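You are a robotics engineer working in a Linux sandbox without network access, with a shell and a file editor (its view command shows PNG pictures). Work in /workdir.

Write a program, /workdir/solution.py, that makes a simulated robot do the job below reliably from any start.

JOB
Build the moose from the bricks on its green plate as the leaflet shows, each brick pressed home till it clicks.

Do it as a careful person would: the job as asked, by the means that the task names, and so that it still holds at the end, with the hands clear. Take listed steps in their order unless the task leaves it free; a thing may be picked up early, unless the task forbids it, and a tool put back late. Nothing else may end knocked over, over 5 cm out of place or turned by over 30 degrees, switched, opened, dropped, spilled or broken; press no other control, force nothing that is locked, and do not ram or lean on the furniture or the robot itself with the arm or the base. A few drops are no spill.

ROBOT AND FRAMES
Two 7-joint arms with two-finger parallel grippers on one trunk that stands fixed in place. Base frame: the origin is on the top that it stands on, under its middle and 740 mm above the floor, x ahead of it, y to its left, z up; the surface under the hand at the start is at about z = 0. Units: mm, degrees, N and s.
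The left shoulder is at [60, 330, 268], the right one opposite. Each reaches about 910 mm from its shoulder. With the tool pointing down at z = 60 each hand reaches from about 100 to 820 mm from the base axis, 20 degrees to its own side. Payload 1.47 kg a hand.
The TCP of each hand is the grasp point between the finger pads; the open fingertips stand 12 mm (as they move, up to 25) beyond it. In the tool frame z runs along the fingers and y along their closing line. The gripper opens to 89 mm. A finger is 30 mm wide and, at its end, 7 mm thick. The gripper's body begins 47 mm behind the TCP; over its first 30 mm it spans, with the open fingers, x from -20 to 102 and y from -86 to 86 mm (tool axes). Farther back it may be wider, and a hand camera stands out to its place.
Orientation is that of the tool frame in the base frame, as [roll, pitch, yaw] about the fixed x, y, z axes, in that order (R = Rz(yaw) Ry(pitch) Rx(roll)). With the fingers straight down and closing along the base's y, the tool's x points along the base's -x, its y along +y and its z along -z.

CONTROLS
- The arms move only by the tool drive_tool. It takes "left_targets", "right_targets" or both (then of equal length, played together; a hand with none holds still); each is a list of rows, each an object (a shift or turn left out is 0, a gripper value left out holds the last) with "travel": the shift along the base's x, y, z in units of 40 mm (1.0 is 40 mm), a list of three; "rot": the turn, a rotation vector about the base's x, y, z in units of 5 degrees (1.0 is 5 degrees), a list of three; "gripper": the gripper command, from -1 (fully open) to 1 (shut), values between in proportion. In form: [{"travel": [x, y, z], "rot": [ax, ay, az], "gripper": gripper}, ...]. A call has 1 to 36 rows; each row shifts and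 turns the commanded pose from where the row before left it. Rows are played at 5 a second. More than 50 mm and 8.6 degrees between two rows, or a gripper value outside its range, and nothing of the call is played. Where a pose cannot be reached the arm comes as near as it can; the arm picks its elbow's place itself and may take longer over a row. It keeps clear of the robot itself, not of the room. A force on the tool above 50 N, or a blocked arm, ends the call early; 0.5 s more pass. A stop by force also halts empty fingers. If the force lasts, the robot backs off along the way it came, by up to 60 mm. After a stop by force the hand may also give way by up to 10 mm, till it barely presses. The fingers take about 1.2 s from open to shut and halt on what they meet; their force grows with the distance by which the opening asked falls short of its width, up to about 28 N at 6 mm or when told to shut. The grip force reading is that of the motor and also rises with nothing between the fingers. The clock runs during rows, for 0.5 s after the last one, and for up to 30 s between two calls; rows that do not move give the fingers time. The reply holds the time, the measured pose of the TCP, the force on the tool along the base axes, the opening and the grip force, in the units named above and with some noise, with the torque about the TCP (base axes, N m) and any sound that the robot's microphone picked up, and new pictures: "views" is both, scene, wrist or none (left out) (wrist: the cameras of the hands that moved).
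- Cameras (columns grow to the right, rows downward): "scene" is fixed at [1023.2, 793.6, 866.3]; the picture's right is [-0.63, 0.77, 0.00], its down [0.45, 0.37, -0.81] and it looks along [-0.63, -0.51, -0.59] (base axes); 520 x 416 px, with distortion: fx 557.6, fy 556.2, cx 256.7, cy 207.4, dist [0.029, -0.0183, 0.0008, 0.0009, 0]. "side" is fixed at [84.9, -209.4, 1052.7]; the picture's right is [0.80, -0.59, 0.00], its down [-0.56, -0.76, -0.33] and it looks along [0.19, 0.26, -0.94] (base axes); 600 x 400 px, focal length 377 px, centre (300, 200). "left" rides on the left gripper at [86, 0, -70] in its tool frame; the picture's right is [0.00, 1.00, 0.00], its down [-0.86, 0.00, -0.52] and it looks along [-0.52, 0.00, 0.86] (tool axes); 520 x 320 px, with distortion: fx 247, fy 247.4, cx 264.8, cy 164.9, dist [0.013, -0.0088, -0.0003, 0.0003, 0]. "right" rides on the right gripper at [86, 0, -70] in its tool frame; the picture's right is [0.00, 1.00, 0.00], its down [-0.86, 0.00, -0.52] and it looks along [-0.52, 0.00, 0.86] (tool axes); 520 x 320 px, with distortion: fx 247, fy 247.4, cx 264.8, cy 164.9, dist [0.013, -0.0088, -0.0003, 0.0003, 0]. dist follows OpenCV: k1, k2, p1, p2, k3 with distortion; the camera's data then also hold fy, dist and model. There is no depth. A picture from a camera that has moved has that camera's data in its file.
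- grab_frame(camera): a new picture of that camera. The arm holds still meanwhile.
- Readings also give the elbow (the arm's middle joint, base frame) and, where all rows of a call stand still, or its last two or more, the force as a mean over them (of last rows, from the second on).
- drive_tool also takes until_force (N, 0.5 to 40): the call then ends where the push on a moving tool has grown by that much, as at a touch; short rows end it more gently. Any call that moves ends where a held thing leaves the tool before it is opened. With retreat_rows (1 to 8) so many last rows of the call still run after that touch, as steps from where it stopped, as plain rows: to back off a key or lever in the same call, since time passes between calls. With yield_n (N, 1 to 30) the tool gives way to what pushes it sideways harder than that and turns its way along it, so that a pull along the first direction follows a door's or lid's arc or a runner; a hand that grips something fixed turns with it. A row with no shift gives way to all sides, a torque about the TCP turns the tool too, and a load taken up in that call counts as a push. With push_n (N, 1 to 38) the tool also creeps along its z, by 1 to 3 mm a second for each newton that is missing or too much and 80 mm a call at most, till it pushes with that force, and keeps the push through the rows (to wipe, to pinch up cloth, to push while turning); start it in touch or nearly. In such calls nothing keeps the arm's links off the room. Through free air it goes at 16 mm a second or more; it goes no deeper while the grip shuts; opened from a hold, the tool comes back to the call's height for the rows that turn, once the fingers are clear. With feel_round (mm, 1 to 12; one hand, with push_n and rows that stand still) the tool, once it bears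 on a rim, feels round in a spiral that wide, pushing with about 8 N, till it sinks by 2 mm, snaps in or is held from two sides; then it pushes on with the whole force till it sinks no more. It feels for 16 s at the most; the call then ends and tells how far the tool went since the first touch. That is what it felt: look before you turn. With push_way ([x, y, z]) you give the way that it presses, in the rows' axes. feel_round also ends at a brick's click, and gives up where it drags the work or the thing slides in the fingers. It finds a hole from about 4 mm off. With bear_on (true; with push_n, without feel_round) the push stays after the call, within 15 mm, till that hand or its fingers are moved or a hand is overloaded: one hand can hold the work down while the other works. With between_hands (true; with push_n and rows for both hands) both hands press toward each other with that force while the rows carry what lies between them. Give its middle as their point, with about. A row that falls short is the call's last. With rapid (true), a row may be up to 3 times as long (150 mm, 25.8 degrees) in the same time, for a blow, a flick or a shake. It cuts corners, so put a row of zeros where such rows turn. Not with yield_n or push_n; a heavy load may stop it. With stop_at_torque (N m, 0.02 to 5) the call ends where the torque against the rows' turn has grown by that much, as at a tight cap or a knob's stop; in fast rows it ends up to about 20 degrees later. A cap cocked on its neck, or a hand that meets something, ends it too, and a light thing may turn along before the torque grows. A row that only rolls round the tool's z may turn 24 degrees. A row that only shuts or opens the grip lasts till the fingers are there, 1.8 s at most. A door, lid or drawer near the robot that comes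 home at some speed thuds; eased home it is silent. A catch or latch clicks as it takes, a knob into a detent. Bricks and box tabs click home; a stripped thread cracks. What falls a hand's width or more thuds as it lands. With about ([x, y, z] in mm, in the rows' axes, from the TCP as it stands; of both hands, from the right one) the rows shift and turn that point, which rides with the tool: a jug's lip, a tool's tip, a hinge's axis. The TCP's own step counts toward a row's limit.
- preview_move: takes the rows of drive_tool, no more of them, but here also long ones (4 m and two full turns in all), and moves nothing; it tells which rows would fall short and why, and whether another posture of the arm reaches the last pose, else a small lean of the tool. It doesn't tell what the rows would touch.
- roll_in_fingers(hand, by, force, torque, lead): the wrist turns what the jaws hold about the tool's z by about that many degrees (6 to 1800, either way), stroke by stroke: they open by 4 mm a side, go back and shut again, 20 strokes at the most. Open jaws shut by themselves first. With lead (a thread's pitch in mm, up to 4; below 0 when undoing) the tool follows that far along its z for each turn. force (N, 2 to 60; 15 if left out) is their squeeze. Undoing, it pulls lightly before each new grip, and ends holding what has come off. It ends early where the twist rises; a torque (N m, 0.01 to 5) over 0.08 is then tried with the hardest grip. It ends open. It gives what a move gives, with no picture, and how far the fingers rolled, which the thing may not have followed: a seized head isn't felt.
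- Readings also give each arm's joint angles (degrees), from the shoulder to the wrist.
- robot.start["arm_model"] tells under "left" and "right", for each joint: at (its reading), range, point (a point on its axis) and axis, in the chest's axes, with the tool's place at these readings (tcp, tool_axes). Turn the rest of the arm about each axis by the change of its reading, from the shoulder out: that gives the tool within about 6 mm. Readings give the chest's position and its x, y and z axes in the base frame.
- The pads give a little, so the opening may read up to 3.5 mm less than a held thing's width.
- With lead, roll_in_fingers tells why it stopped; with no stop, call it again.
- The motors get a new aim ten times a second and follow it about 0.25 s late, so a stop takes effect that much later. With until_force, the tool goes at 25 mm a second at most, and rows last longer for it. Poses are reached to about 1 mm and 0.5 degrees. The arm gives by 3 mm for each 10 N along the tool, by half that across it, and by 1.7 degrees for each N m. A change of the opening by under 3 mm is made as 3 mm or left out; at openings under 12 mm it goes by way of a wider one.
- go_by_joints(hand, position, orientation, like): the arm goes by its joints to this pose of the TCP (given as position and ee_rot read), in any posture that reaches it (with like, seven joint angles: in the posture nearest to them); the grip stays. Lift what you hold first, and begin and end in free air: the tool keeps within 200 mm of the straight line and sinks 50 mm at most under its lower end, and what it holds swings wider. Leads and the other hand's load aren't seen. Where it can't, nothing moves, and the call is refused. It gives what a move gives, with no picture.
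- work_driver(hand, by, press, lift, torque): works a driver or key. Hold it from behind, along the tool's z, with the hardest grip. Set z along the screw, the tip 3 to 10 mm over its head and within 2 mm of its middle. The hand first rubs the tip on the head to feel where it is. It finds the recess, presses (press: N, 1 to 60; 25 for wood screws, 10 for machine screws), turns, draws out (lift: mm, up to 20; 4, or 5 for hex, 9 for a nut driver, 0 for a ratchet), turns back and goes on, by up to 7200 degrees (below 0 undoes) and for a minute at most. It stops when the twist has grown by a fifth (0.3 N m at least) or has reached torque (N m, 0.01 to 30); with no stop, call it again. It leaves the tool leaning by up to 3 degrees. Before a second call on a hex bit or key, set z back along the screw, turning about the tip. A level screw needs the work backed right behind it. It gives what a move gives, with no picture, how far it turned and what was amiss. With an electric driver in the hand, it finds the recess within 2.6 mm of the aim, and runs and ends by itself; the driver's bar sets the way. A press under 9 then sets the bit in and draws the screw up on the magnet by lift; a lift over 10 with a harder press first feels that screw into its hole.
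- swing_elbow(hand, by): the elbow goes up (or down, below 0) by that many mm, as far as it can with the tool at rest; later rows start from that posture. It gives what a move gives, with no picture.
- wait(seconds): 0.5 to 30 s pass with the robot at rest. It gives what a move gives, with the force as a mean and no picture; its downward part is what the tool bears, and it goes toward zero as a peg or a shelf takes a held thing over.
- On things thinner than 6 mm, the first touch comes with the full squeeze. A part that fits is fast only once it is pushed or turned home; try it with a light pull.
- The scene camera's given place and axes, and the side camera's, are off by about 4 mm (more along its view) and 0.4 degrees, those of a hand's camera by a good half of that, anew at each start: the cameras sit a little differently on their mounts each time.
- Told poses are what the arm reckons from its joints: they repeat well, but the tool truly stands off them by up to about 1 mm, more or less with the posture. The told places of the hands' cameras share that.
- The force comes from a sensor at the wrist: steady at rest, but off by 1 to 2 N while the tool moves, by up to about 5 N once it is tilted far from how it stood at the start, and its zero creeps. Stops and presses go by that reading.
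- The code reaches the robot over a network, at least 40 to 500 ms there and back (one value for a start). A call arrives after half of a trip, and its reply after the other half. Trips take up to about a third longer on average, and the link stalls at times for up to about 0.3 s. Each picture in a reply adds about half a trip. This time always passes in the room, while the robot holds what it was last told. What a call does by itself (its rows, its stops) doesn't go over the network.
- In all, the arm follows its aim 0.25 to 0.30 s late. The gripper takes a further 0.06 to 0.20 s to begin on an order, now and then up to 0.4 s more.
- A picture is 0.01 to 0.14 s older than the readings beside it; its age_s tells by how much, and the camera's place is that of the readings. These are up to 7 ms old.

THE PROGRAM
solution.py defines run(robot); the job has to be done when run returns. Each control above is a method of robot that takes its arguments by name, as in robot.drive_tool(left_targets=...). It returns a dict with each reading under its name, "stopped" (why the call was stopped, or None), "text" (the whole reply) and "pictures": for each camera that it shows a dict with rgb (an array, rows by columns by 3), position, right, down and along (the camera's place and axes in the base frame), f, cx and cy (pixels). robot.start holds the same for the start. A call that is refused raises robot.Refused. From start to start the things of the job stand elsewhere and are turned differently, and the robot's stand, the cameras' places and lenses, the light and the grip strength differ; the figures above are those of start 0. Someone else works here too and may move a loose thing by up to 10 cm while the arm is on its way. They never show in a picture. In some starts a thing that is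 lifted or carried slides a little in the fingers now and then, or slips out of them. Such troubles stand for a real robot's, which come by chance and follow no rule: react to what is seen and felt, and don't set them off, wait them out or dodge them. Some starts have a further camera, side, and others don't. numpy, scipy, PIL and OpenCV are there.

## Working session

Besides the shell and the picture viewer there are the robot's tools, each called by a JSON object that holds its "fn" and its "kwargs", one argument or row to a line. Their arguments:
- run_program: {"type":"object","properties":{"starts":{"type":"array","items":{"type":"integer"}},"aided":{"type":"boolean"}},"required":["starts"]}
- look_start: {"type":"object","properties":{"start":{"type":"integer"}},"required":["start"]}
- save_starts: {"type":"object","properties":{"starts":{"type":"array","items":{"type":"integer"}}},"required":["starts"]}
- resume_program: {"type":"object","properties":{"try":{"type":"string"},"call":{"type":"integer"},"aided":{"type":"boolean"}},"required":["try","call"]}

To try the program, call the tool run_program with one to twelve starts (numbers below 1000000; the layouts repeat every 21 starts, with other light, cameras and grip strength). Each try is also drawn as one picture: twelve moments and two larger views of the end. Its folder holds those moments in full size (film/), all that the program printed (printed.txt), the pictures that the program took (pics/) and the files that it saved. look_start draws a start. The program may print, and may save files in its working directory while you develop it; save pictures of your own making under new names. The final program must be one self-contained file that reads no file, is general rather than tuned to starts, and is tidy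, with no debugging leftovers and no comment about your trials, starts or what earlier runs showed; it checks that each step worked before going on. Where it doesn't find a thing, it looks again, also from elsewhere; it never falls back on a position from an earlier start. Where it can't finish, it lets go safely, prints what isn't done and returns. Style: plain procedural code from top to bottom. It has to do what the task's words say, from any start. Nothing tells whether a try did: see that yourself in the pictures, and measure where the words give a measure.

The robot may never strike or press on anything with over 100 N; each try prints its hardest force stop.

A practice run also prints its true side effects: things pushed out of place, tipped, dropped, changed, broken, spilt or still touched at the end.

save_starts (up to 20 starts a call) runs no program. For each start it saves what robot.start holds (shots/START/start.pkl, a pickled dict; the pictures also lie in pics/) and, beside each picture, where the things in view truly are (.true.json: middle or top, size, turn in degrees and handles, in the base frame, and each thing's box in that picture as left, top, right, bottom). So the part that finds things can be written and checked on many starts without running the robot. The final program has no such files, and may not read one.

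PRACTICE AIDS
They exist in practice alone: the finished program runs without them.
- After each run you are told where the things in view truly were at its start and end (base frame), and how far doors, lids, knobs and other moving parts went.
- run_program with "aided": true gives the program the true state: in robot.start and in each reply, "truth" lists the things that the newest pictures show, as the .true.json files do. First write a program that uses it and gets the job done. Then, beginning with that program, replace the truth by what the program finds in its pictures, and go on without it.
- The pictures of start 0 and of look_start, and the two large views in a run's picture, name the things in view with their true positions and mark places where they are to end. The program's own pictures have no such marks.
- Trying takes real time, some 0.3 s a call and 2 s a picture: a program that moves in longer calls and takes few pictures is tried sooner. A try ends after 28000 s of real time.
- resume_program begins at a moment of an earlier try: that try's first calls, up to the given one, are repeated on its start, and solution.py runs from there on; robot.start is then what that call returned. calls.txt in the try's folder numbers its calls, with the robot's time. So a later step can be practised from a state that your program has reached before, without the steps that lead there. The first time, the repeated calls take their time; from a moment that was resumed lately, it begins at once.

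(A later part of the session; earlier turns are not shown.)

```bash
cd /workdir/w && sed -n 320,390p vis.py
```

```text
    points = apply(frame, edges[:, :3])
    pixels, depth, seen = project(view, points)
    seen &= first_hit(eye, points - eye, boxes) > 0.999
    scale = view['f'] / depth
    along = (project(view, points + 0.5 * edges[:, 3:6] @ frame[:3, :3].T)[0] - pixels) * 2 / scale[:, None]
    weights = edges[:, 13] * np.linalg.norm(along, axis=1).clip(0, 1.2)
    chance = edges[:, 14] + 0.3 * rim * edges[:, 15]
    return [values[seen] for values in (points, pixels, unit(along) @ [[0, 1], [-1, 0]], scale, weights, chance)]


def edge_strength(tensor, normals):
    nx, ny = normals[..., 0], normals[..., 1]
    return np.maximum(tensor[..., 0] * nx * nx + 2 * tensor[..., 1] * nx * ny + tensor[..., 2] * ny * ny, 0)


def evidence(views, edges, frame, boxes=()):
    """By how much the views' edges agree with a pose beyond chance: as a sum for each view, and as a mean."""
    total, weight = 0, 1e-6
    for view in views:
        _, pixels, normals, _, weights, chance = outline(view, edges, frame, boxes)
        if len(pixels):
            tensor = sample(view['tensor'], pixels)
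            energy = tensor[:, 0] + tensor[:, 2]
            total += ((2 * edge_strength(tensor, normals) - energy) / (energy + 1) - chance) @ weights
            weight += weights.sum()
    return total / max(len(views), 1), total / weight


def edge_equations(view, edges, frame, reach, boxes=()):
    """For each edge point: how a twist moves it across itself, how far off the picture's edge lies, and a weight."""
    points, pixels, normals, scale, weights, _ = outline(view, edges, frame, boxes)
    if len(points) < 10:
        return np.zeros((0, 6)), np.zeros(0), np.zeros(0)
    window = np.maximum(reach * scale, 1.0)
    steps = np.arange(-int(2 * window.max()) - 1, int(2 * window.max()) + 1.1)
    tensor = sample(view['tensor'], pixels[:, None] + steps[:, None] * normals[:, None])
    across, energy = edge_strength(tensor, normals[:, None]), tensor[..., 0] + tensor[..., 2]
    quality = np.maximum(2 * across - energy, 0) / (energy + 2.5)
    size = np.sqrt(across)
    before, here, after = size[:, :-2], size[:, 1:-1], size[:, 2:]
    offset = steps[1:-1] + np.clip(0.5 * (after - before) / np.maximum(2 * here - before - after, 1e-6), -0.5, 0.5)
    merit = ((here >= before) & (here > after)) * quality[:, 1:-1] * np.exp(-0.5 * (offset / window[:, None]) ** 2)
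    best = np.arange(len(points)), merit.argmax(1)
    push = np.c_[normals, -((pixels - view['centre']) * normals).sum(1) / view['f']] @ camera(view)[:3, :3].T * scale[:, None]
    return np.c_[push, np.cross(points, push)], offset[best], weights * merit[best] ** 2 / (merit.sum(1) + 1e-6)


def about(frame):
    """Turns a small motion about a frame's origin (mm, degrees) into a twist about the base's origin."""
    twist = np.eye(6)
    twist[:3, 3:] = np.cross(np.eye(3), frame[:3, 3])
    twist[:, 3:] *= np.pi / 180
    return twist


def refine(views, edges, start, freedom, reaches=(2.5, 2, 1.5, 1, 1, 0.7), boxes=lambda frame: (), axes=np.eye(3)):
    """Draw a pose onto the views' edges; freedom tells how far it may shift along and turn about the axes."""
    both = np.kron(np.eye(2), axes)
    frame, stiffness = start, both @ np.diag(1 / np.array(freedom, float) ** 2) @ both.T
    for reach in reaches:
        slopes, offsets, weights = map(np.concatenate, zip(*[edge_equations(view, edges, frame, reach, boxes(frame)) for view in views]))
        slopes = slopes @ about(frame)
        weighted = slopes.T * weights / 2
        frame = nudged(frame, np.linalg.solve(weighted @ slopes + stiffness, weighted @ offsets - stiffness @ difference(frame, start)))
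    return frame


def search(views, shape, frames, shift, step=1.5):
    """The best of these poses of a shape when each may slide level by up to shift, with its score."""
    edges, frames = shape['edges'], np.array(frames)
    middle = middle_of(shape, frames[0]) + Z * 0.3 * shape['height']
```

```bash
cd /workdir/w && sed -n 1,400p main.py
```

```text
# ---------------------------------------------------------------- looking over the table

def survey(height):
    """Pictures of the whole table, by both hands at once."""
    views = []
    for hand, side in SIDE.items():
        go_by_joints(hand, hanging((350, 480 * side, 300), 90 * side))
    for x, y, yaw in SURVEY:
        ends = {hand: hanging((x, y * side, height), yaw * side) for hand, side in SIDE.items()}
        rows = {hand: rows_through(hand, [ends[hand]]) for hand in SIDE}
        count = max(map(len, rows.values())) + 1
        for first in range(0, count, 36):
            order('drive_tool', **{hand + '_targets': (rows[hand] + [{}] * count)[first:min(first + 36, count)] for hand in SIDE},
                  views='wrist' if first + 36 >= count else 'none')
        for hand in SIDE:
            AIM[hand] = ends[hand] if np.abs(difference(tool_of(hand), ends[hand])).max() < 2 else tool_of(hand)
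            views.append(snapshot(hand))
    return views


def views_of(place, outlooks, hands):
    """Pictures of a place, each from about a given side and height, as far as these hands get there."""
    views = []
    for yaw, height in outlooks:
        options = []
        for hand, more, away in product(hands, (0, 30, -30), (0, 70, 140)):
            tool = hanging(place * [1, 1, 0] + Z * height - turn(Z * (yaw + more)) @ X * away, yaw + more)
            boxes = carried_boxes(tool, OPEN, SCENE['load'].get(hand))
            if within_reach(hand, tool) and gaps(boxes, obstacles() + STAND).min() > 20:
                options.append((effort(hand, tool) / 3 + abs(more) / 20 + away / 50 + 2 * (hand != SCENE['hand']), hand, tool))
        for _, hand, tool in sorted(options, key=lambda option: option[0])[:4]:
            make_ready(hand)
            if travel(hand, tool, None if hand in SCENE['load'] else OPEN):
                SCENE['hand'] = hand
                views.append(look(hand))
                break
    return views


def model_edges(built):
    parts = [SHAPES['plate']['edges']]
    for piece in built:
        frame, edges = seat(piece), SHAPES[piece[1]]['edges']
        parts.append(np.c_[apply(frame, edges[:, :3]), (edges[:, 3:12].reshape(-1, 3) @ frame[:3, :3].T).reshape(-1, 9), edges[:, 12:]])
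    return np.concatenate(parts)


def levelled(plate):
    """A plate whose middle is well on the mat lies flat on it."""
    if off_mat(SCENE['mat'], plate[:3, 3]) > -25:
        return plate
    return pose(np.r_[plate[:2, 3], MAT], turn(Z * np.degrees(np.arctan2(plate[1, 0], plate[0, 0]))))


def fit_model(views, start, built, hiding=(), near=None):
    """The pose of the plate with these pieces on it, truest near a place on it, and how well the views bear it out."""
    edges = model_edges(built)
    if near is not None:
        edges[:, 13] *= 1.5 / (1 + (np.linalg.norm(edges[:, :3] - near, axis=1) / 45) ** 2)

    def boxes(frame):
        return model_boxes(frame, built, studs=0, grow=-0.5) + list(hiding)

    frame = refine(views, edges, levelled(start), [6, 6, 0.7, 0.2, 0.2, 6], (4, 3, 2, 1.5, 1, 1, 0.7), boxes)
    return frame, evidence(views, edges, frame, boxes(frame))[1]


def gauge(views, plate):
    """Calibrate the cameras on the plate, and take their height from the ground that it lies on."""
    plate = calibrate(views, plate)
    flat = off_mat(SCENE['mat'], plate[:3, 3]) < 0
    error = plate[2, 3] - MAT if flat else apply(plate, corners(SHAPES['plate']))[:, 2].min()
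    for hand in SIDE:
        MOUNT[hand] = MOUNT[hand] @ pose(error * np.array([0, -0.514, 0.857]))
    return raised(plate, -error)


def take_stock():
    """Find the mat, the plate and the loose pieces, and calibrate the cameras on the plate; tells whether the plate is found."""
    for hand in SIDE:
        drive(hand, [raised(AIM[hand], 330 - AIM[hand][2, 3])])
    views = []
    for height in (200, 250):
        views += survey(height)
        SCENE['mat'] = find_mat(views)
        plate = find_plate(views)
        near = [view for hand in SIDE for view in best_views([view for view in views if view['hand'] == hand], plate[:3, 3], 6, 60)]
        if SCENE['mat'] is not None and near:
            SCENE['plate'] = gauge(near, plate)
            note('gauged', evidence(near, SHAPES['plate']['edges'], SCENE['plate']))  #dev
            if evidence(near, SHAPES['plate']['edges'], SCENE['plate'])[1] > 0.08:
                break
        MOUNT.update({hand: pose() for hand in SIDE})
    else:
        return False
    close = []
    for hand in SIDE:
        azimuth = posture(hand, hanging(plate[:3, 3], 0))[1]
        close += views_of(plate[:3, 3], [(azimuth + 180 + twist * SIDE[hand], height) for twist, height in CALIBRATION], [hand])
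    SCENE['plate'] = levelled(gauge(near + close, SCENE['plate']))
    SCENE['mat'] = find_mat(views)
    note('plate', np.round(SCENE['plate'][:3, 3], 1), against('plate', SCENE['plate']), len(close), [np.round(difference(MOUNT[h], pose()), 1).tolist() for h in SIDE])  #dev
    update_loose(views + close, work_region(SCENE['mat']), 48)
    for thing in SCENE['loose']:
        thing['checked'] = False
    return True


def update_loose(views, region, tries):
    """Strike off the loose things that the views don't bear out, and add those that they show in a region."""
    bricks = model_boxes(SCENE['plate'], SCENE['built'], grow=2)[1:]
    views = [screened(view, bricks) for view in views] if bricks else views
    kept = []
    for thing in SCENE['loose']:
        showing = best_views(views, middle_of(SHAPES[thing['shape']], thing['pose']), 4)
        if len(showing) < 2 or refit(thing, showing)[1] > 0.12:
            kept.append(thing)
    known = kept + [{'shape': 'plate', 'pose': SCENE['plate']}]
    SCENE['loose'] = kept + [dict(thing, checked=True) for thing in find_things(views, SCENE['mat'], known, NAMES, region, tries)]
    wanted = sort_out()
    note('  loose', len(kept), [(t['shape'], np.round(t['pose'][:3, 3]).astype(int).tolist(), round(float(t['pose'][2, 2]), 2), round(float(t['mean']), 2)) for t in SCENE['loose'][len(kept):] if tries < 30 or t['mean'] < 0.2], 'missing', [k + len(SCENE['built']) for k, t in enumerate(wanted) if not t])  #dev
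    SCENE['loose'] = [thing for thing in SCENE['loose'] if thing['mean'] > 0.25 or any(thing is other for other in wanted)]


def nearby_poses(views, start, hiding):
    """The poses within a few centimetres of a start at which the model's edges match the views best."""
    edges = model_edges(SCENE['built'])[::2]
    boxes = model_boxes(start, SCENE['built'], studs=0, grow=-0.5) + list(hiding)
    shifts, yaws = grid_points((-25, -25), (26, 26), 2.5, 0), range(-12, 13, 3)
    scores = np.zeros((len(yaws), *shifts.shape[:2]))
    for view in views:
        points, _, normals, scale, weights, _ = outline(view, edges, start, boxes)
        for k, yaw in enumerate(yaws if len(points) else []):
            pixels, _, seen = project(view, apply(start @ pose(rotation=turn(Z * yaw)) @ inverse(start), points) + shifts[..., None, :])
            field = sample(view['field'], pixels, 1.3 * np.median(scale)) @ [1, -1j]
            scores[k] += ((field * (normals @ [1, 1j]) ** 2).real * seen) @ weights
    peaks = np.argwhere(scores == maximum_filter(scores, 3))
    peaks = peaks[np.argsort(-scores[tuple(peaks.T)])[:4]]
    return [pose(shifts[i, j]) @ start @ pose(rotation=turn(Z * yaws[k])) for k, i, j in peaks]


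def model_stands(views, hiding=(), near=None, starts=()):
    """Whether the views show the model about where it was or at other starts; if so, its pose is brought up to date."""
    plate, mean = fit_model(views, SCENE['plate'], SCENE['built'], hiding, near)
    edges = model_edges(SCENE['built'])
    scores = [evidence(views, edges, frame, model_boxes(frame, SCENE['built'], studs=0, grow=-0.5) + list(hiding))[1]
              for frame in (plate @ pose(PITCH * way) for way in (0 * X, X, -X, Y, -Y))]
    note('  model', np.round(difference(plate, SCENE['plate']), 1), '%.2f' % mean, np.round(scores, 2) if mean < 0.2 or scores[0] < max(scores) else '', against('plate', plate))  #dev
    if mean < 0.16 or scores[0] < max(scores) - 0.04:
        frames = [frame for start in [SCENE['plate'], *starts] for frame in nearby_poses(views, start, hiding)]
        fits = [fit_model(views, frame, SCENE['built'], hiding, near) for frame in frames]
        plate, mean = max(fits + [(plate, mean)], key=lambda fit: fit[1])
        note('  sought', np.round(difference(plate, SCENE['plate']), 1), np.round([fit[1] for fit in fits], 2), against('plate', plate))  #dev
    if mean > 0.11:
        SCENE['plate'] = levelled(plate)
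    return mean > 0.11


def find_model(views):
    """Whether the views show the model, also if it has been moved by a hand's width."""
    shape, place = SHAPES['plate'], SCENE['plate'][:3, 3]
    showing = best_views(views, place, 4, 60) or views[:4]
    plate = search(showing, shape, [resting(shape, turn(Z * yaw), place, MAT) for yaw in range(0, 180, 3)], 120, 2.5)[1]
    return model_stands(showing, starts=[plate, plate @ pose(rotation=turn(Z * 180))])


def search_height():
    return 240 if len(SCENE['built']) > 11 else 190


def views_around(place, hands=SIDE):
    return views_of(place, [(yaw, search_height()) for yaw in (180, 60, -60)], hands)


def look_around(place, radius, earlier=()):
    """Look over a patch of the table again from three sides."""
    views = views_around(place) + list(earlier)
    if views:
        cells = grid_points(*AREA, CELL, 0)
        update_loose(views, work_region(SCENE['mat']) & (np.linalg.norm((cells - place)[..., :2], axis=-1) < radius), 12)


def inspect_model(hands):
    """Look at the model from three sides; where clicks are missing, strike off the pieces that aren't in their seats."""
    views = views_around(SCENE['plate'][:3, 3], hands)
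    if not views or not find_model(views):
        return
    for piece in SCENE['built'][::-1]:
        boxes = model_boxes(SCENE['plate'], SCENE['built'], studs=0, grow=-0.5)
        mean = evidence(views, SHAPES[piece[1]]['edges'], SCENE['plate'] @ seat(piece), boxes)[1]
        note('   piece', LEAFLET.index(piece), '%.2f' % mean, bears(piece))  #dev
        if NOW['joints'] < len(SCENE['built']) and not bears(piece) and mean < 0.03:
            SCENE['built'].remove(piece)
            SCENE['fallen'].add(piece[1])


def look_everywhere():
    for hand in SIDE:
        park(hand)
    views = survey(search_height() + 10)
    find_model(views)
    update_loose(views, work_region(SCENE['mat']), 25)


def to_build():
    return [piece for piece in LEAFLET if piece not in SCENE['built']]


def sort_out():
    """Decide which loose thing is which of the pieces still to be built."""
    things = match_up(SCENE['loose'], to_build())
    for piece, thing in zip(to_build(), things):
        if thing:
            thing.update(shape=piece[1], pose=thing['options'][piece[1]]['pose'])
    return things


# ---------------------------------------------------------------- choosing grips

def within_reach(hand, tool):
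    distance, _, _, twist = posture(hand, tool)[:4]
    return 170 < distance < 670 and abs(twist) < 160


def effort(hand, tool):
    distance, azimuth, _, twist = posture(hand, tool)[:4]
    return ((distance - 400) / 150) ** 2 + (twist / 110) ** 4 + (azimuth / 70) ** 2


def room(tool, span, opening, others):
    """The least gap that the hand keeps on its way in to a pose and as it shuts."""
    boxes = hand_boxes(tool, span)[:2] + hand_boxes(tool, opening) + hand_boxes(backed(tool, 35), opening) + hand_boxes(backed(tool, LOOK), opening)
    found = gaps(boxes, others + STAND)
    return min(found[:2].min(), found[2:4].min(), found[4:].min() - 3)


def off_the_ground(tool, span, opening):
    return gaps(hand_boxes(tool, span) + hand_boxes(tool, opening)[:2], ground_boxes()).min() > 0.5


def opening_for(tool, span, others):
    """The room that the hand has at a grip, up to as much as it needs, and the opening that leaves it the most."""
    openings = [span + more for more in (8, 14) if off_the_ground(tool, span, span + more)]
    return max([(min(room(tool, span, opening, others), 5), opening) for opening in openings], default=(-1, span))


def building_grips(piece):
    """The tool's poses in a piece's frame from which it can be pressed on."""
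    name = piece[1]
    shape = SHAPES[name]
    slide = {'2x4': -8, 'slope': -3, 'long slope': -4}.get(name, 0)
    tips = {'flat': 2.2, 'round': MAT + 1.3}.get(name, 7)
    return [hanging((slide, 0, tips + finger_reach(2 * shape['half'][1])), yaw) for yaw in range(0, 360, {'round': 30, '2x2': 90}.get(name, 180))]


def spins(name):
    return [pose(rotation=turn(Z * yaw)) for yaw in range(0, 360, SHAPES[name]['repeat'] or 30)]


def building_plans(thing, piece):
    """Ways to take a thing straight to its seat, the easiest first."""
    name, plans = piece[1], []
    span = 2 * SHAPES[name]['half'][1]
    if thing['pose'][2, 2] < 0.8:
        return plans
    others = obstacles(thing)
    for grip in building_grips(piece):
        end = SCENE['plate'] @ seat(piece) @ grip
        end_room = gaps(hand_boxes(raised(end, 2.5 * (name == 'flat')), span + 7), others + STAND).min()
        for spin in spins(name) * int(end_room > -0.5):
            start = thing['pose'] @ spin @ grip
            hands = [hand for hand in SIDE if within_reach(hand, start) and within_reach(hand, end)]
            start_room, opening = opening_for(start, span, others) if hands else (0, 0)
            for hand in hands * int(start_room > 1.5):
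                cost = effort(hand, start) + effort(hand, end) - 0.5 * start_room - 0.5 * min(end_room, 2)
                cost += abs(posture(hand, start)[3] - posture(hand, end)[3]) / 200 + (hand != SCENE['hand']) * 0.8
                plans.append({'hand': hand, 'grip': spin @ grip, 'held': inverse(spin @ grip), 'span': span, 'wide': span,
                              'opening': opening, 'end': end, 'cost': cost, 'spin': spin})
    return sorted(plans, key=lambda plan: plan['cost'])


def turns_to_go(name, rotation):
    """How many quarter turns in the fingers set a piece upright."""
    axis = np.abs(rotation[2]).argmax()
    if axis == 2:
        return 0 if rotation[2, 2] > 0 else 2
    if SHAPES[name]['sloped']:
        return 1 if axis == 0 and rotation[2, 0] > 0 else 2 if axis == 1 else 3
    return 1 if axis == 0 or SHAPES[name]['long'] < 6 else 2


def covered(name, grip, span):
    """How much of a piece's side a pad covers, in square mm."""
    shape = SHAPES[name]
    steps = np.linspace(-0.9, 0.9, 10)
    spots = np.array(np.meshgrid(steps, steps, steps)).reshape(3, -1).T * shape['half'] * ([0, 0, 1] if name == 'round' else 1) + Z * shape['half'][2]
    solid = spots[:, 2] < (np.interp(spots[:, 0], [PITCH - shape['half'][0], shape['half'][0]], [HIGH, LIP]) if shape['sloped'] else np.inf)
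    x, _, z = apply(inverse(grip), spots).T
    return (solid & (np.abs(x) < 15) & (np.abs(z - finger_reach(span) + 15) < 15)).mean() * 8 * shape['half'].prod() / span


def resting_grips(name, frame, rolls):
    """Every way to take a resting piece; a short one may be taken askew, as the jaws then turn it square, and a slope by its lip."""
    shape = SHAPES[name]
    half, up = shape['half'], np.abs(frame[2, :3]).argmax()
    downward = -np.sign(frame[2, up]) * np.eye(3)[up]
    if name == 'round':
        lines = turn(np.outer(range(0, 360, 20), Z)) @ Y if up == 2 else [Z, -Z, np.cross(Z, downward), np.cross(downward, Z)]
    else:
        lines = [sign * np.eye(3)[k] for k in range(3) for sign in (1, -1) if k != up and half[k] < 35]
    skews = (0, 20, -20, 38, -38) if name == '2x2' else (0,) if name == 'round' and up == 2 else (0, 18, -18)
    for line in lines:
        studs, by_lip = STUD_HIGH * abs(line[2]), shape['sloped'] and line[0] != 0
        span = 2 * (half[0] if name == 'round' and not studs else np.abs(line) @ half) + studs
        level = pose(Z * (half[2] + studs / 2), np.c_[np.cross(line, downward), line, downward])
        length = np.abs(level[:3, 0]) @ half
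        slides = (0, -6, 6) + (12 - length, length - 12) * int(length > 20)
        for pitch, slide, skew, roll in product(range(-60, 61, 15), slides, skews, rolls):
            askew = turn(Z * skew) @ turn(X * roll)
            wide = np.abs(askew[:, 1]) @ [2 * min(length + abs(slide), 20), span, 2 * half[up]]
            for rise in (0, 4, 8):
                depth = min(half[up] - 2 - 15 * abs(np.sin(np.radians(pitch))), 6 + 2 * by_lip) + by_lip - rise
                tool = backed(pose(Z * depth, turn(Y * pitch)), finger_reach(span))
                grip, square = level @ pose(X * slide, askew) @ tool, level @ pose(X * slide) @ tool
                if off_the_ground(frame @ grip, span, wide + 8):
                    cover = covered(name, square, span)
                    if cover > (15 if name == 'flat' else 70):
                        yield {'grip': grip, 'held': inverse(square), 'span': span, 'wide': wide,
                               'cost': abs(skew) / 25 + abs(slide) / 30 - min(cover, 300) / 100 + 10 * by_lip}
                    break


def free_spots(thing):
    """Places on the mat with room around them, the handiest first."""
    cells = grid_points((150, -400), (520, 400), 15, MAT).reshape(-1, 3)
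    radius = SHAPES[thing['shape']]['radius']
    free = np.minimum(footprint(SHAPES['plate'], SCENE['plate'], cells) - 50, -off_mat(SCENE['mat'], cells))
    for other in SCENE['loose']:
        if other is not thing:
            free = np.minimum(free, footprint(SHAPES[other['shape']], other['pose'], cells))
    cost = np.linalg.norm(cells - thing['pose'][:3, 3], axis=1) / 3 + np.linalg.norm(cells - SCENE['plate'][:3, 3], axis=1) / 2
    cost += np.abs(cells[:, 0] - 350) / 2 + 8 * (radius + 45 - free).clip(0)
    spots = []
    for cell in cells[cost.argsort()]:
        if all(np.linalg.norm(cell - spot) > 70 for spot in spots) and len(spots) < 6:
            spots.append(cell)
    return spots


def leans_for(name, held):
    """The turns of the tool at which a held piece lies level, nearest to upright first."""
    x, _, z = held[:3, np.abs(held[1, :3]).argmin()]
    pitch = np.degrees(np.arctan2(-x, z)) % 90
    leans = [DOWN @ turn(Y * lean) for lean in (pitch, pitch - 90) if abs(lean) < 62]
    return sorted(leans, key=lambda lean: turns_to_go(name, lean @ held[:3, :3]))


def setting_down(hand, name, held, span, lean, spots, others):
    """The tool's pose that sets a held piece down on one of the spots, and how far it then drops."""
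    for spot in spots:
        ends = [resting(SHAPES[name], turn(Z * yaw) @ lean @ held[:3, :3], spot, MAT) @ inverse(held) for yaw in range(0, 360, 30)]
        for end in sorted(ends, key=lambda end: effort(hand, end))[:5]:
            drop = max(0, 1 - gaps(hand_boxes(end, span), ground_boxes()).min())
            if within_reach(hand, end) and room(raised(end, drop), span, span + 10, others) > 5:
                return raised(end, drop), drop
    return None, np.inf


def moving_plans(thing, gain, rolls=(0,)):
    """Ways to take a thing to a free spot on the mat and bring it so many turns nearer to upright, the easiest first."""
    name, frame = thing['shape'], thing['pose']
    others, spots, plans = obstacles(thing), free_spots(thing), []
    turns = turns_to_go(name, frame[:3, :3]) - gain
    for plan in resting_grips(name, frame, rolls) if turns >= 0 else []:
        start = frame @ plan['grip']
        hands = [hand for hand in SIDE if within_reach(hand, start)]
        leans = [lean for lean in leans_for(name, plan['held']) if turns_to_go(name, lean @ plan['held'][:3, :3]) <= turns]
        start_room, opening = opening_for(start, plan['wide'], others) if hands and leans else (0, 0)
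        if start_room > 0.5:
            cost = plan['cost'] + (angle_between(start[:3, 2], -Z) / 30) ** 2 - start_room - gaps(hand_boxes(start, opening), STAND).min() / 4
            plans += [dict(plan, hand=hand, opening=opening, lean=lean, cost=cost + effort(hand, start)) for hand in hands for lean in leans]
    for plan in sorted(plans, key=lambda plan: plan['cost']):
        end, drop = setting_down(plan['hand'], name, plan['held'], plan['span'], plan['lean'], spots, others)
        if drop < 8:
            yield dict(plan, end=end)


def thumb_grips(piece):
    """The tool's poses in the plate's frame with the fingertips on a seated piece's studs, and the opening for them."""
    shape = SHAPES[piece[1]]
    top, width, yaw = apply(seat(piece), shape['studs'].mean(0)), 0, piece[5] + 90
    if piece in ANTLERS:
        across = apply(seat(twin_of(piece)), shape['studs'].mean(0))
        top, width, yaw = (top + across) / 2, np.linalg.norm(top - across) - 10, 0
    elif not shape['sloped']:
        top, width, yaw = studs_under(piece).mean(0) + Z * shape['height'], 12, piece[5]
    grips = [hanging(top + Z * (STUD_HIGH + finger_reach(width)), yaw + more) for more in (0, 180)]
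    return [grip for grip in grips if gaps(hand_boxes(raised(grip, 3), width), model_boxes(pose(), SCENE['built'])).min() > 0], width
```

```bash
cd /workdir/w && sed -n 400,790p main.py
```

```text
    return [grip for grip in grips if gaps(hand_boxes(raised(grip, 3), width), model_boxes(pose(), SCENE['built'])).min() > 0], width


def first_feasible(plans, thing, most):
    """The first plan that the arm can follow and hasn't tried yet; of plans that are nearly alike only one is tried."""
    tried = []
    for plan in plans:
        start = thing['pose'] @ plan['grip']
        apart = [difference(start, other) for hand, other in tried + SCENE['tried'] if hand == plan['hand']]
        if not any(np.linalg.norm(step[:3]) < 5 + 25 * (k < len(tried)) and np.linalg.norm(step[3:]) < 7 for k, step in enumerate(apart)):
            if feasible(plan, thing):
                SCENE['tried'].append((plan['hand'], start))
                return plan
            tried.append((plan['hand'], start))
            if len(tried) == most:
                break
    return None


def feasible(plan, thing):
    """Whether the arm can follow a plan from where it stands."""
    hand, start = plan['hand'], thing['pose'] @ plan['grip']
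    above, over = backed(start, LOOK), raised(plan['end'], HOVER)
    load = {'shape': thing['shape'], 'grip': plan['held']}
    make_ready(hand)
    there = route(hand, AIM[hand], above, plan['opening'], None, obstacles())
    onward = route(hand, backed(start, LIFT), over, plan['span'], load, obstacles(thing))
    good = bool(there and onward) and in_reach(hand, there + [start, backed(start, LIFT)] + onward + [plan['end']])
    if not good: note('   no', hand[0], np.round(posture(hand, start)).astype(int), round(plan['wide'] - plan['span']), NOW['preview'][NOW['preview'].find('(row'):][1:70].replace('the arm would ', '') if there and onward else (bool(there), bool(onward)))  #dev
    return good


# ---------------------------------------------------------------- handling

def refit(thing, views):
    """A loose thing's pose by close views, and how well they bear it out: as a mean, and as a sum."""
    shape = SHAPES[thing['shape']]
    leaning = grounded(shape, thing['pose'], SCENE['mat']) is None
    freedom = [4, 4, 2, 4, 4, 8] if leaning else [5, 5, 0.5, 0.2, 0.2, 10]
    frame = refine(views, shape['edges'], thing['pose'], freedom, (4, 3, 2, 1.5, 1, 1, 0.7))
    score, mean = evidence(views, shape['edges'], frame)
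    return frame, mean, score


def recognise(thing, view):
    """Bring a thing's pose up to date by a close view; tells whether it can be trusted."""
    view = screened(view, model_boxes(SCENE['plate'], SCENE['built'], grow=2)[1:])
    frame, mean, score = refit(thing, [view])
    checked, thing['checked'] = thing['checked'], False
    rivals = [] if checked else guesses([view], middle_of(SHAPES[thing['shape']], thing['pose']), SCENE['mat'], NAMES)
    note('  seen', np.round(difference(frame, thing['pose']), 1), '%.2f %.0f' % (mean, score), against(thing['shape'], frame), checked, ['%s %.0f' % (r['shape'], r['score']) for r in sorted(rivals, key=lambda r: -r['score']) if overlap(r, thing)][:2])  #dev
    if mean > 0.12 and not any(rival['score'] > 1.2 * score and rival['mean'] > mean and overlap(rival, thing) for rival in rivals):
        thing['pose'] = thing['options'][thing['shape']]['pose'] = frame
        return True
    return checked and mean > -0.1


def holding(hand):
    return hand in SCENE['load'] and width_of(hand) > SCENE['load'][hand]['span'] - 5


def descend(hand, grip, short):
    """Bring the open fingers down round a piece; they may meet the ground so much short of the grip."""
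    if not drive(hand, [backed(grip, 24)]):
        return False
    if drive(hand, [grip], step=5, until_force=4):
        return True
    return np.linalg.norm(difference(AIM[hand], grip)[:3]) < short and drive(hand, [backed(AIM[hand], 1.5)])


def pick(plan, thing):
    """Take a loose thing as planned; tells whether the hand holds it."""
    hand, expected = plan['hand'], thing['pose']
    SCENE['hand'] = hand
    if not travel(hand, backed(expected @ plan['grip'], LOOK), plan['opening']):
        return False
    view = look(hand)
    if not recognise(thing, view):
        forget(thing)
        look_around(expected[:3, 3], 150, [view])
        return False
    change = difference(thing['pose'], expected)
    if np.linalg.norm(change[:3]) > 6 or np.linalg.norm(change[3:]) > 8:
        return False
    forget(thing)
    start = thing['pose'] @ plan['grip']
    if descend(hand, start, 0.3 * SHAPES[thing['shape']]['height']):
        set_width(hand, max(plan['span'] - 8, 0))
        if abs(width_of(hand) - plan['span'] + 1) > 1.5 or NOW['reading'][hand + '_gripper_force'] < 20 or len(SCENE['built']) == 0: note('  shut', width_of(hand), NOW['reading'][hand + '_gripper_force'], force_of(hand))  #dev
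        if plan['span'] - 3.5 < width_of(hand) < plan['wide'] + 1.5:
            SCENE['load'][hand] = dict(thing, grip=squared(inverse(tool_of(hand)) @ thing['pose'], plan['held']), span=plan['span'])
            return drive(hand, [backed(start, LIFT)], step=25)
        set_width(hand, plan['opening'])
    drive(hand, [backed(AIM[hand], 45)])
    look_around(expected[:3, 3], 150)
    return False


def forget(thing):
    SCENE['loose'] = [other for other in SCENE['loose'] if other is not thing]


def squared(seen, planned):
    """The pads centre a piece and square it; along them it stays where it was."""
    change = difference(seen, planned)
    return nudged(planned, change * [1, 0, 1, 0, 1, 0])


def fit_load(view, load):
    """The held piece's pose in the tool's frame, looked for farther off if it has slid or tipped between the pads."""
    edges, tool, fits = SHAPES[load['shape']]['edges'], view['tool'], []
    pads = pose(Z * (finger_reach(load['span']) - 6))
    for slide, sink, tip in [(0, 0, 0), (4, 0, 0), (-4, 0, 0), (0, 4, 0), (8, 0, 0), (-8, 0, 0), (0, 0, 12), (0, 0, -12)]:
        start = tool @ pads @ pose((slide, 0, sink), turn(Y * tip)) @ inverse(pads) @ load['grip']
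        frame = refine([view], edges, start, [3, 1, 0.7, 0.3, 2, 0.3], (2, 1.5, 1, 1, 0.7), axes=tool[:3, :3])
        fits.append((evidence([view], edges, frame)[1] - 0.12 * bool(fits), inverse(tool) @ frame))
    mean, grip = max(fits, key=lambda fit: fit[0])
    note('  load', np.round(difference(grip, load['grip']), 1), np.round([f[0] for f in fits], 2) if mean < 0.3 or mean > fits[0][0] else '%.2f' % mean)  #dev
    return grip


def sidestep(piece):
    """The way, in the plate's frame, that leads a piece away from a neighbour in its own layer."""
    for other in SCENE['built']:
        apart = seat(piece)[:3, 3] - seat(other)[:3, 3]
        if abs(apart[1]) + abs(apart[2]) < 1 and abs(apart[0]) < SHAPES[piece[1]]['half'][0] + SHAPES[other[1]]['half'][0] + 1:
            return unit(apart)
    return np.zeros(3)


def studs_under(piece):
    """The studs that take a piece, in the plate's frame."""
    studs = []
    for name, frame in [('plate', pose())] + [(other[1], seat(other)) for other in SCENE['built']]:
        studs += list(apply(frame, SHAPES[name]['studs']))
    studs = np.array(studs)
    return studs[(np.abs(studs[:, 2] - seat(piece)[2, 3]) < 1) & (footprint(SHAPES[piece[1]], seat(piece), studs) < 0)]


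def bears(piece):
    """Whether another piece of the model stands on this one."""
    studs = apply(seat(piece), SHAPES[piece[1]]['studs'])
    return any(np.linalg.norm(studs - stud, axis=1).min() < 1 for other in SCENE['built'] for stud in studs_under(other))


def twin_of(piece):
    return ANTLERS[ANTLERS.index(piece) ^ 1]


def push_home(hand, seated, pivot, limits, joints, enough, rocks=ROCKS):
    """Press toward a pose in short steps, free of side force, and rock a little at the end, till so many pieces have clicked
    or the tool is low enough; tells its height over the pose. The force goes beyond the first limit only on studs that have entered."""
    normal, start, zero = SCENE['plate'][:3, 2], tool_of(hand)[:3, 3], force_of(hand)
    outward = turn(Z * posture(hand, seated)[1]) @ X
    limit, rocks, height = limits[0], list(rocks), (start - seated[:3, 3]) @ normal
    depth, slant = height - max(-1.5, STUD_HIGH - limit / 3), min(limit / 15, 1.2)
    force, rock = np.zeros(3), np.zeros(3)
    log, t0 = [], torque_of(hand)  #dev
    for _ in range(20):
        aside = 0.25 * force - 0.6 * (tool_of(hand)[:3, 3] - start) - slant * outward
        step = aside - normal * (aside @ normal + depth)
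        went = command(hand, [pose(pivot + step, turn(rock)) @ pose(-pivot) @ AIM[hand]], step=3.5)
        height, force, rock = (tool_of(hand) - seated)[:3, 3] @ normal, force_of(hand) - zero, np.zeros(3)
        if not log: at = (inverse(seated) @ tool_of(hand))[:2, 3]  #dev
        log.append('%.1f/%.0f' % (height, force @ normal) + 'r' * int(len(rocks) < len(ROCKS) and len(rocks) > 0) + ('(%.2f)' % ((torque_of(hand) - t0) @ SCENE['plate'][:3, 0]) if limits[0] > 15 and SCENE['built'] and SCENE['built'][-1] in ANTLERS else '') + NOW['sounds'][6:].upper())  #dev
        if not went or NOW['joints'] >= joints or 'pop' in NOW['sounds'] or height < enough or np.linalg.norm(force[:2]) > 4 + limit / 7:
            break
        if force @ normal > 0.87 * limit:
            if limit < limits[1] and height < ENTERED:
                limit *= 1.15
            elif rocks and height < 2:
                rock = 0.8 * rocks.pop(0)
            else:
                break
        depth = np.clip(0.4 * (limit - force @ normal), 0, 3.4)
        slant = 0.25 * depth
    note('  push', ' '.join(log), 'at', np.round(at, 1), 'drift', np.round(tool_of(hand)[:2, 3] - start[:2], 1), np.round(force[:2], 1))  #dev
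    command(hand, [pose(tool_of(hand)[:3, 3] + 0.15 * force * [1, 1, 0], seated[:3, :3])], step=6)
    return height


def push_for(piece):
    """The force limits for a held piece, the height where its push ends, the height where it is on its studs, and the aims to try.
    A hard push on one antler would pry the thin plate off, so there the tops of the studs are felt first."""
    firm = min(14 + 3.2 * len(studs_under(piece)), 42)
    if piece not in ANTLERS:
        return (firm, firm), 2.4 if piece[1] == 'flat' else -4, 2.8, RETRIES
    if piece[1] == 'slope':
        return (6.5, 6.5), 2.2, ENTERED, [FEELER] + RETRIES
    return (4.6, 7.5), -4, 2.2, [FEELER] + [(along - 0.5, across) for along, across in RETRIES]


def line_up(hand, piece, tops=None):
    """Measure the held piece and the model by a look; tops is the tool's height when the piece bears on the tops of its studs."""
    view, load = look(hand), SCENE['load'][hand]
    if not holding(hand):
        return False
    grip = fit_load(view, load)
    if np.linalg.norm(difference(grip, load['grip'])[3:]) > 6:
        load['grip'] = grip
        return False
    if not model_stands([view], shape_boxes(piece[1], view['tool'] @ grip, grow=0.5), seat(piece)[:3, 3]):
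        drive(hand, [raised(AIM[hand], 40)], step=20)
        inspect_model([hand])
        return False
    frame = view['tool'] @ pose(grip[:3, 3], load['grip'][:3, :3])
    if tops is not None:
        frame[2, 3] = (SCENE['plate'] @ seat(piece))[2, 3] + STUD_HIGH + view['tool'][2, 3] - tops
        frame = refine([view], SHAPES[piece[1]]['edges'], frame, [2, 2, 0.05, 0.1, 0.1, 0.3], (1.5, 1, 1, 0.7))
        note('  bearing', np.round(difference(frame, SCENE['plate'] @ seat(piece)), 1), np.round(difference(inverse(view['tool']) @ frame, load['grip']), 1))  #dev
    load['grip'] = pose((inverse(view['tool']) @ frame)[:3, 3], load['grip'][:3, :3])
    return True


def press_on(plan, piece):
    """Carry the held piece to its seat and push it onto its studs; tells whether it is on them."""
    hand = plan['hand']
    load, tops = SCENE['load'][hand], -np.inf
    load['grip'] = load['grip'] @ plan['spin']
    limits, enough, on_studs, aims = push_for(piece)

    def tool_at(height, aside=0.0):
        return SCENE['plate'] @ pose(Z * height + aside * sidestep(piece)) @ seat(piece) @ inverse(load['grip'])

    if not travel(hand, tool_at(HOVER)) or not line_up(hand, piece):
        return False
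    if sidestep(piece).any() and not (drive(hand, [tool_at(HOVER - 3, 2)]) and drive(hand, [tool_at(8, 2)], step=5, until_force=3)):
        return False
    checkpoint('press', plan=plan, piece=piece)  #dev
    for aim in aims:
        above = tool_at(7) @ pose((*aim, 0))
        if not drive(hand, [above], step=10):
            return False
        home_in(hand, above)
        joints = NOW['joints'] = min(NOW['joints'], len(SCENE['built']))
        pivot = apply(SCENE['plate'], studs_under(piece).mean(0))
        clicks = NOW['clicks']
        height = push_home(hand, tool_at(0), pivot, limits[:1] * 2 if aim is FEELER else limits,
                           joints + 1 if piece in ANTLERS else len(SCENE['built']) + 1, enough)
        if NOW['clicks'] > clicks and height < ENTERED or height < on_studs and aim is not FEELER:
            SCENE['waiting'] = NOW['clicks'] == clicks and piece in ANTLERS and twin_of(piece) not in SCENE['built']
            set_width(hand, load['span'] + 7)
            del SCENE['load'][hand]
            drive(hand, [raised(AIM[hand], 35)], step=20)
            return True
        tops = max(tops, tool_at(height)[2, 3])
        if NOW['joints'] < joints or not line_up(hand, piece, tops):
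            return False
    return False


def thumb_press(piece, joints):
    """Press on a piece of the model with the fingertips, on an antler together with its twin, till so many pieces have clicked."""
    grips, width = thumb_grips(piece)
    options = [(hand, grip, SCENE['plate'] @ grip) for hand in SIDE for grip in grips]
    options = [(effort(hand, tool) + abs(posture(hand, tool)[3] - posture(hand, AIM[hand])[3]) / 60 + 3 * (hand != SCENE['hand']), hand, grip)
               for hand, grip, tool in options if within_reach(hand, tool)]
    for _, hand, grip in sorted(options, key=lambda option: option[0]):
        make_ready(hand)
        if not travel(hand, SCENE['plate'] @ raised(grip, HOVER), width):
            continue
        SCENE['hand'] = hand
        set_width(hand, width)
        if not model_stands([look(hand)], near=grip[:3, 3]):
            inspect_model(SIDE)
        elif drive(hand, [SCENE['plate'] @ raised(grip, 7)], step=10):
            seated = SCENE['plate'] @ grip
            limit = min(20 + 3.2 * len(studs_under(piece)) * (1 + (piece in ANTLERS)), 42)
            push_home(hand, seated, apply(seated, Z * finger_reach(width)), (limit, limit), joints, -3, () if piece in ANTLERS else ROCKS)
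            drive(hand, [raised(AIM[hand], 35)], step=20)
        return


def secure():
    """Press on the model, the newest piece first, till each piece has clicked; a lone antler may wait for its twin."""
    joints = len(SCENE['built']) - SCENE['waiting']
    for piece in SCENE['built'][::-1] + SCENE['built'][-2:][::-1]:
        if NOW['joints'] < joints and piece in SCENE['built'] and (piece not in ANTLERS or twin_of(piece) in SCENE['built']):
            thumb_press(piece, joints)
    if NOW['joints'] < joints:
        inspect_model(SIDE)


def put_down(hand, end):
    """Set the held piece down on a free spot."""
    load = SCENE['load'][hand]
    shape = SHAPES[load['shape']]
    if not travel(hand, raised(end, HOVER)) or not drive(hand, [raised(end, 8)], step=20):
        return
    drive(hand, [raised(end, -3)], step=2, until_force=2)
    frame = tool_of(hand) @ load['grip']
    set_width(hand, width_of(hand) + 11)
    del SCENE['load'][hand]
    drive(hand, [backed(AIM[hand], LIFT)], step=20)
    load['pose'] = resting(shape, (end @ load['grip'])[:3, :3], middle_of(shape, frame), MAT)
    load['options'] = {load['shape']: dict(load['options'][load['shape']], pose=load['pose'], score=load['score'])}
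    SCENE['loose'].append(load)


def free_hand(hand):
    """After a step that failed: set down what the hand still holds, or look for what it has lost."""
    load = SCENE['load'][hand]
    drive(hand, [raised(AIM[hand], 30)], step=15)
    if holding(hand):
        load['pose'] = AIM[hand] @ load['grip']
        lean = leans_for(load['shape'], load['grip'])[0]
        end, _ = setting_down(hand, load['shape'], load['grip'], load['span'], lean, free_spots(load), obstacles())
        if end is not None:
            put_down(hand, end)
    if hand in SCENE['load'] and not holding(hand):
        note('  LOST', np.round(AIM[hand][:3, 3]))  #dev
        del SCENE['load'][hand]
        SCENE['fallen'].add(load['shape'])
        look_around(AIM[hand][:3, 3], 170)


def in_the_way(piece, thing):
    """A loose thing that keeps the fingers from a piece's seat, or None."""
    end = SCENE['plate'] @ seat(piece) @ building_grips(piece)[0]
    boxes = hand_boxes(end, 2 * SHAPES[piece[1]]['half'][1] + 7)[:6] + shape_boxes(piece[1], SCENE['plate'] @ seat(piece))
    return next((other for other in SCENE['loose'] if other is not thing and gaps(boxes, shape_boxes(other['shape'], other['pose'])).min() < 2), None)


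def move_aside(thing):
    """Take a thing to a free spot, turning it upright if need be; tells whether there was a way to."""
    plan = (first_feasible(moving_plans(thing, 1), thing, 30) or first_feasible(moving_plans(thing, 0), thing, 50)
            or first_feasible(moving_plans(thing, 0, (14, -14)), thing, 50))
    if plan: note('  move', thing['shape'], plan['hand'], np.round(posture(plan['hand'], thing['pose'] @ plan['grip'])).astype(int), round(plan['wide'] - plan['span']), np.round(plan['end'][:3, 3]), NOW['reading']['clock'])  #dev
    if plan and pick(plan, thing):
        put_down(plan['hand'], plan['end'])
    return plan is not None


def next_step():
    """One try at the next piece of the leaflet; tells whether it is on the model."""
    for hand in list(SCENE['load']):
        free_hand(hand)
        secure()
    piece, thing = to_build()[0], sort_out()[0]
    if thing is None:
        look_everywhere()
        return False
    if grounded(SHAPES[thing['shape']], thing['pose'], SCENE['mat']) is None and move_aside(thing):
        return False
    plan = first_feasible(building_plans(thing, piece), thing, 5)
    note(LEAFLET.index(piece), *piece[:2], np.round(thing['pose'][:3, 3]), plan and '%s %.1f' % (plan['hand'], plan['cost']), 't', NOW['reading']['clock'], int(_tm.time() - _T0))  #dev
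    if plan is None:
        thing = in_the_way(piece, thing) or thing
        near = [other for other in SCENE['loose'] if other is not thing and np.linalg.norm(difference(other['pose'], thing['pose'])[:2]) < 90]
        if not any(move_aside(other) for other in [thing] + near):
            SCENE['tried'].clear()
            forget(thing)
            look_around(thing['pose'][:3, 3], 80)
        return False
    if not (pick(plan, thing) and press_on(plan, piece)):
        return False
    SCENE['built'].append(piece)
    SCENE['tried'].clear()
    secure()
    return True


def run(robot):
    NOW.update(robot=robot, reading=robot.start, joints=0, clicks=0)
    AIM.update({hand: tool_of(hand) for hand in SIDE})
    SCENE.update(loose=[], built=[], fallen=set(), tried=[], load={}, hand='left', waiting=False)
    if not resume() and not take_stock():  #dev: if not take_stock():
        print('Not done: the green plate was not found, so nothing is built.')
        return
    failures = 0
    for _ in range(6 * len(LEAFLET)):
        checkpoint('step')  #dev
        if not to_build() or failures == 12:
            break
        failures = 0 if next_step() else failures + 1
    for hand in list(SCENE['load']):
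        free_hand(hand)
    for hand in SIDE:
        park(hand)
    for piece in to_build():
        print('Not done: the %s %s piece is not on the model.' % piece[:2])
    if NOW['joints'] < len(SCENE['built']):
        print('Not done: %d of the pieces on the model did not click.' % (len(SCENE['built']) - NOW['joints']))
    final_check()  #dev
```

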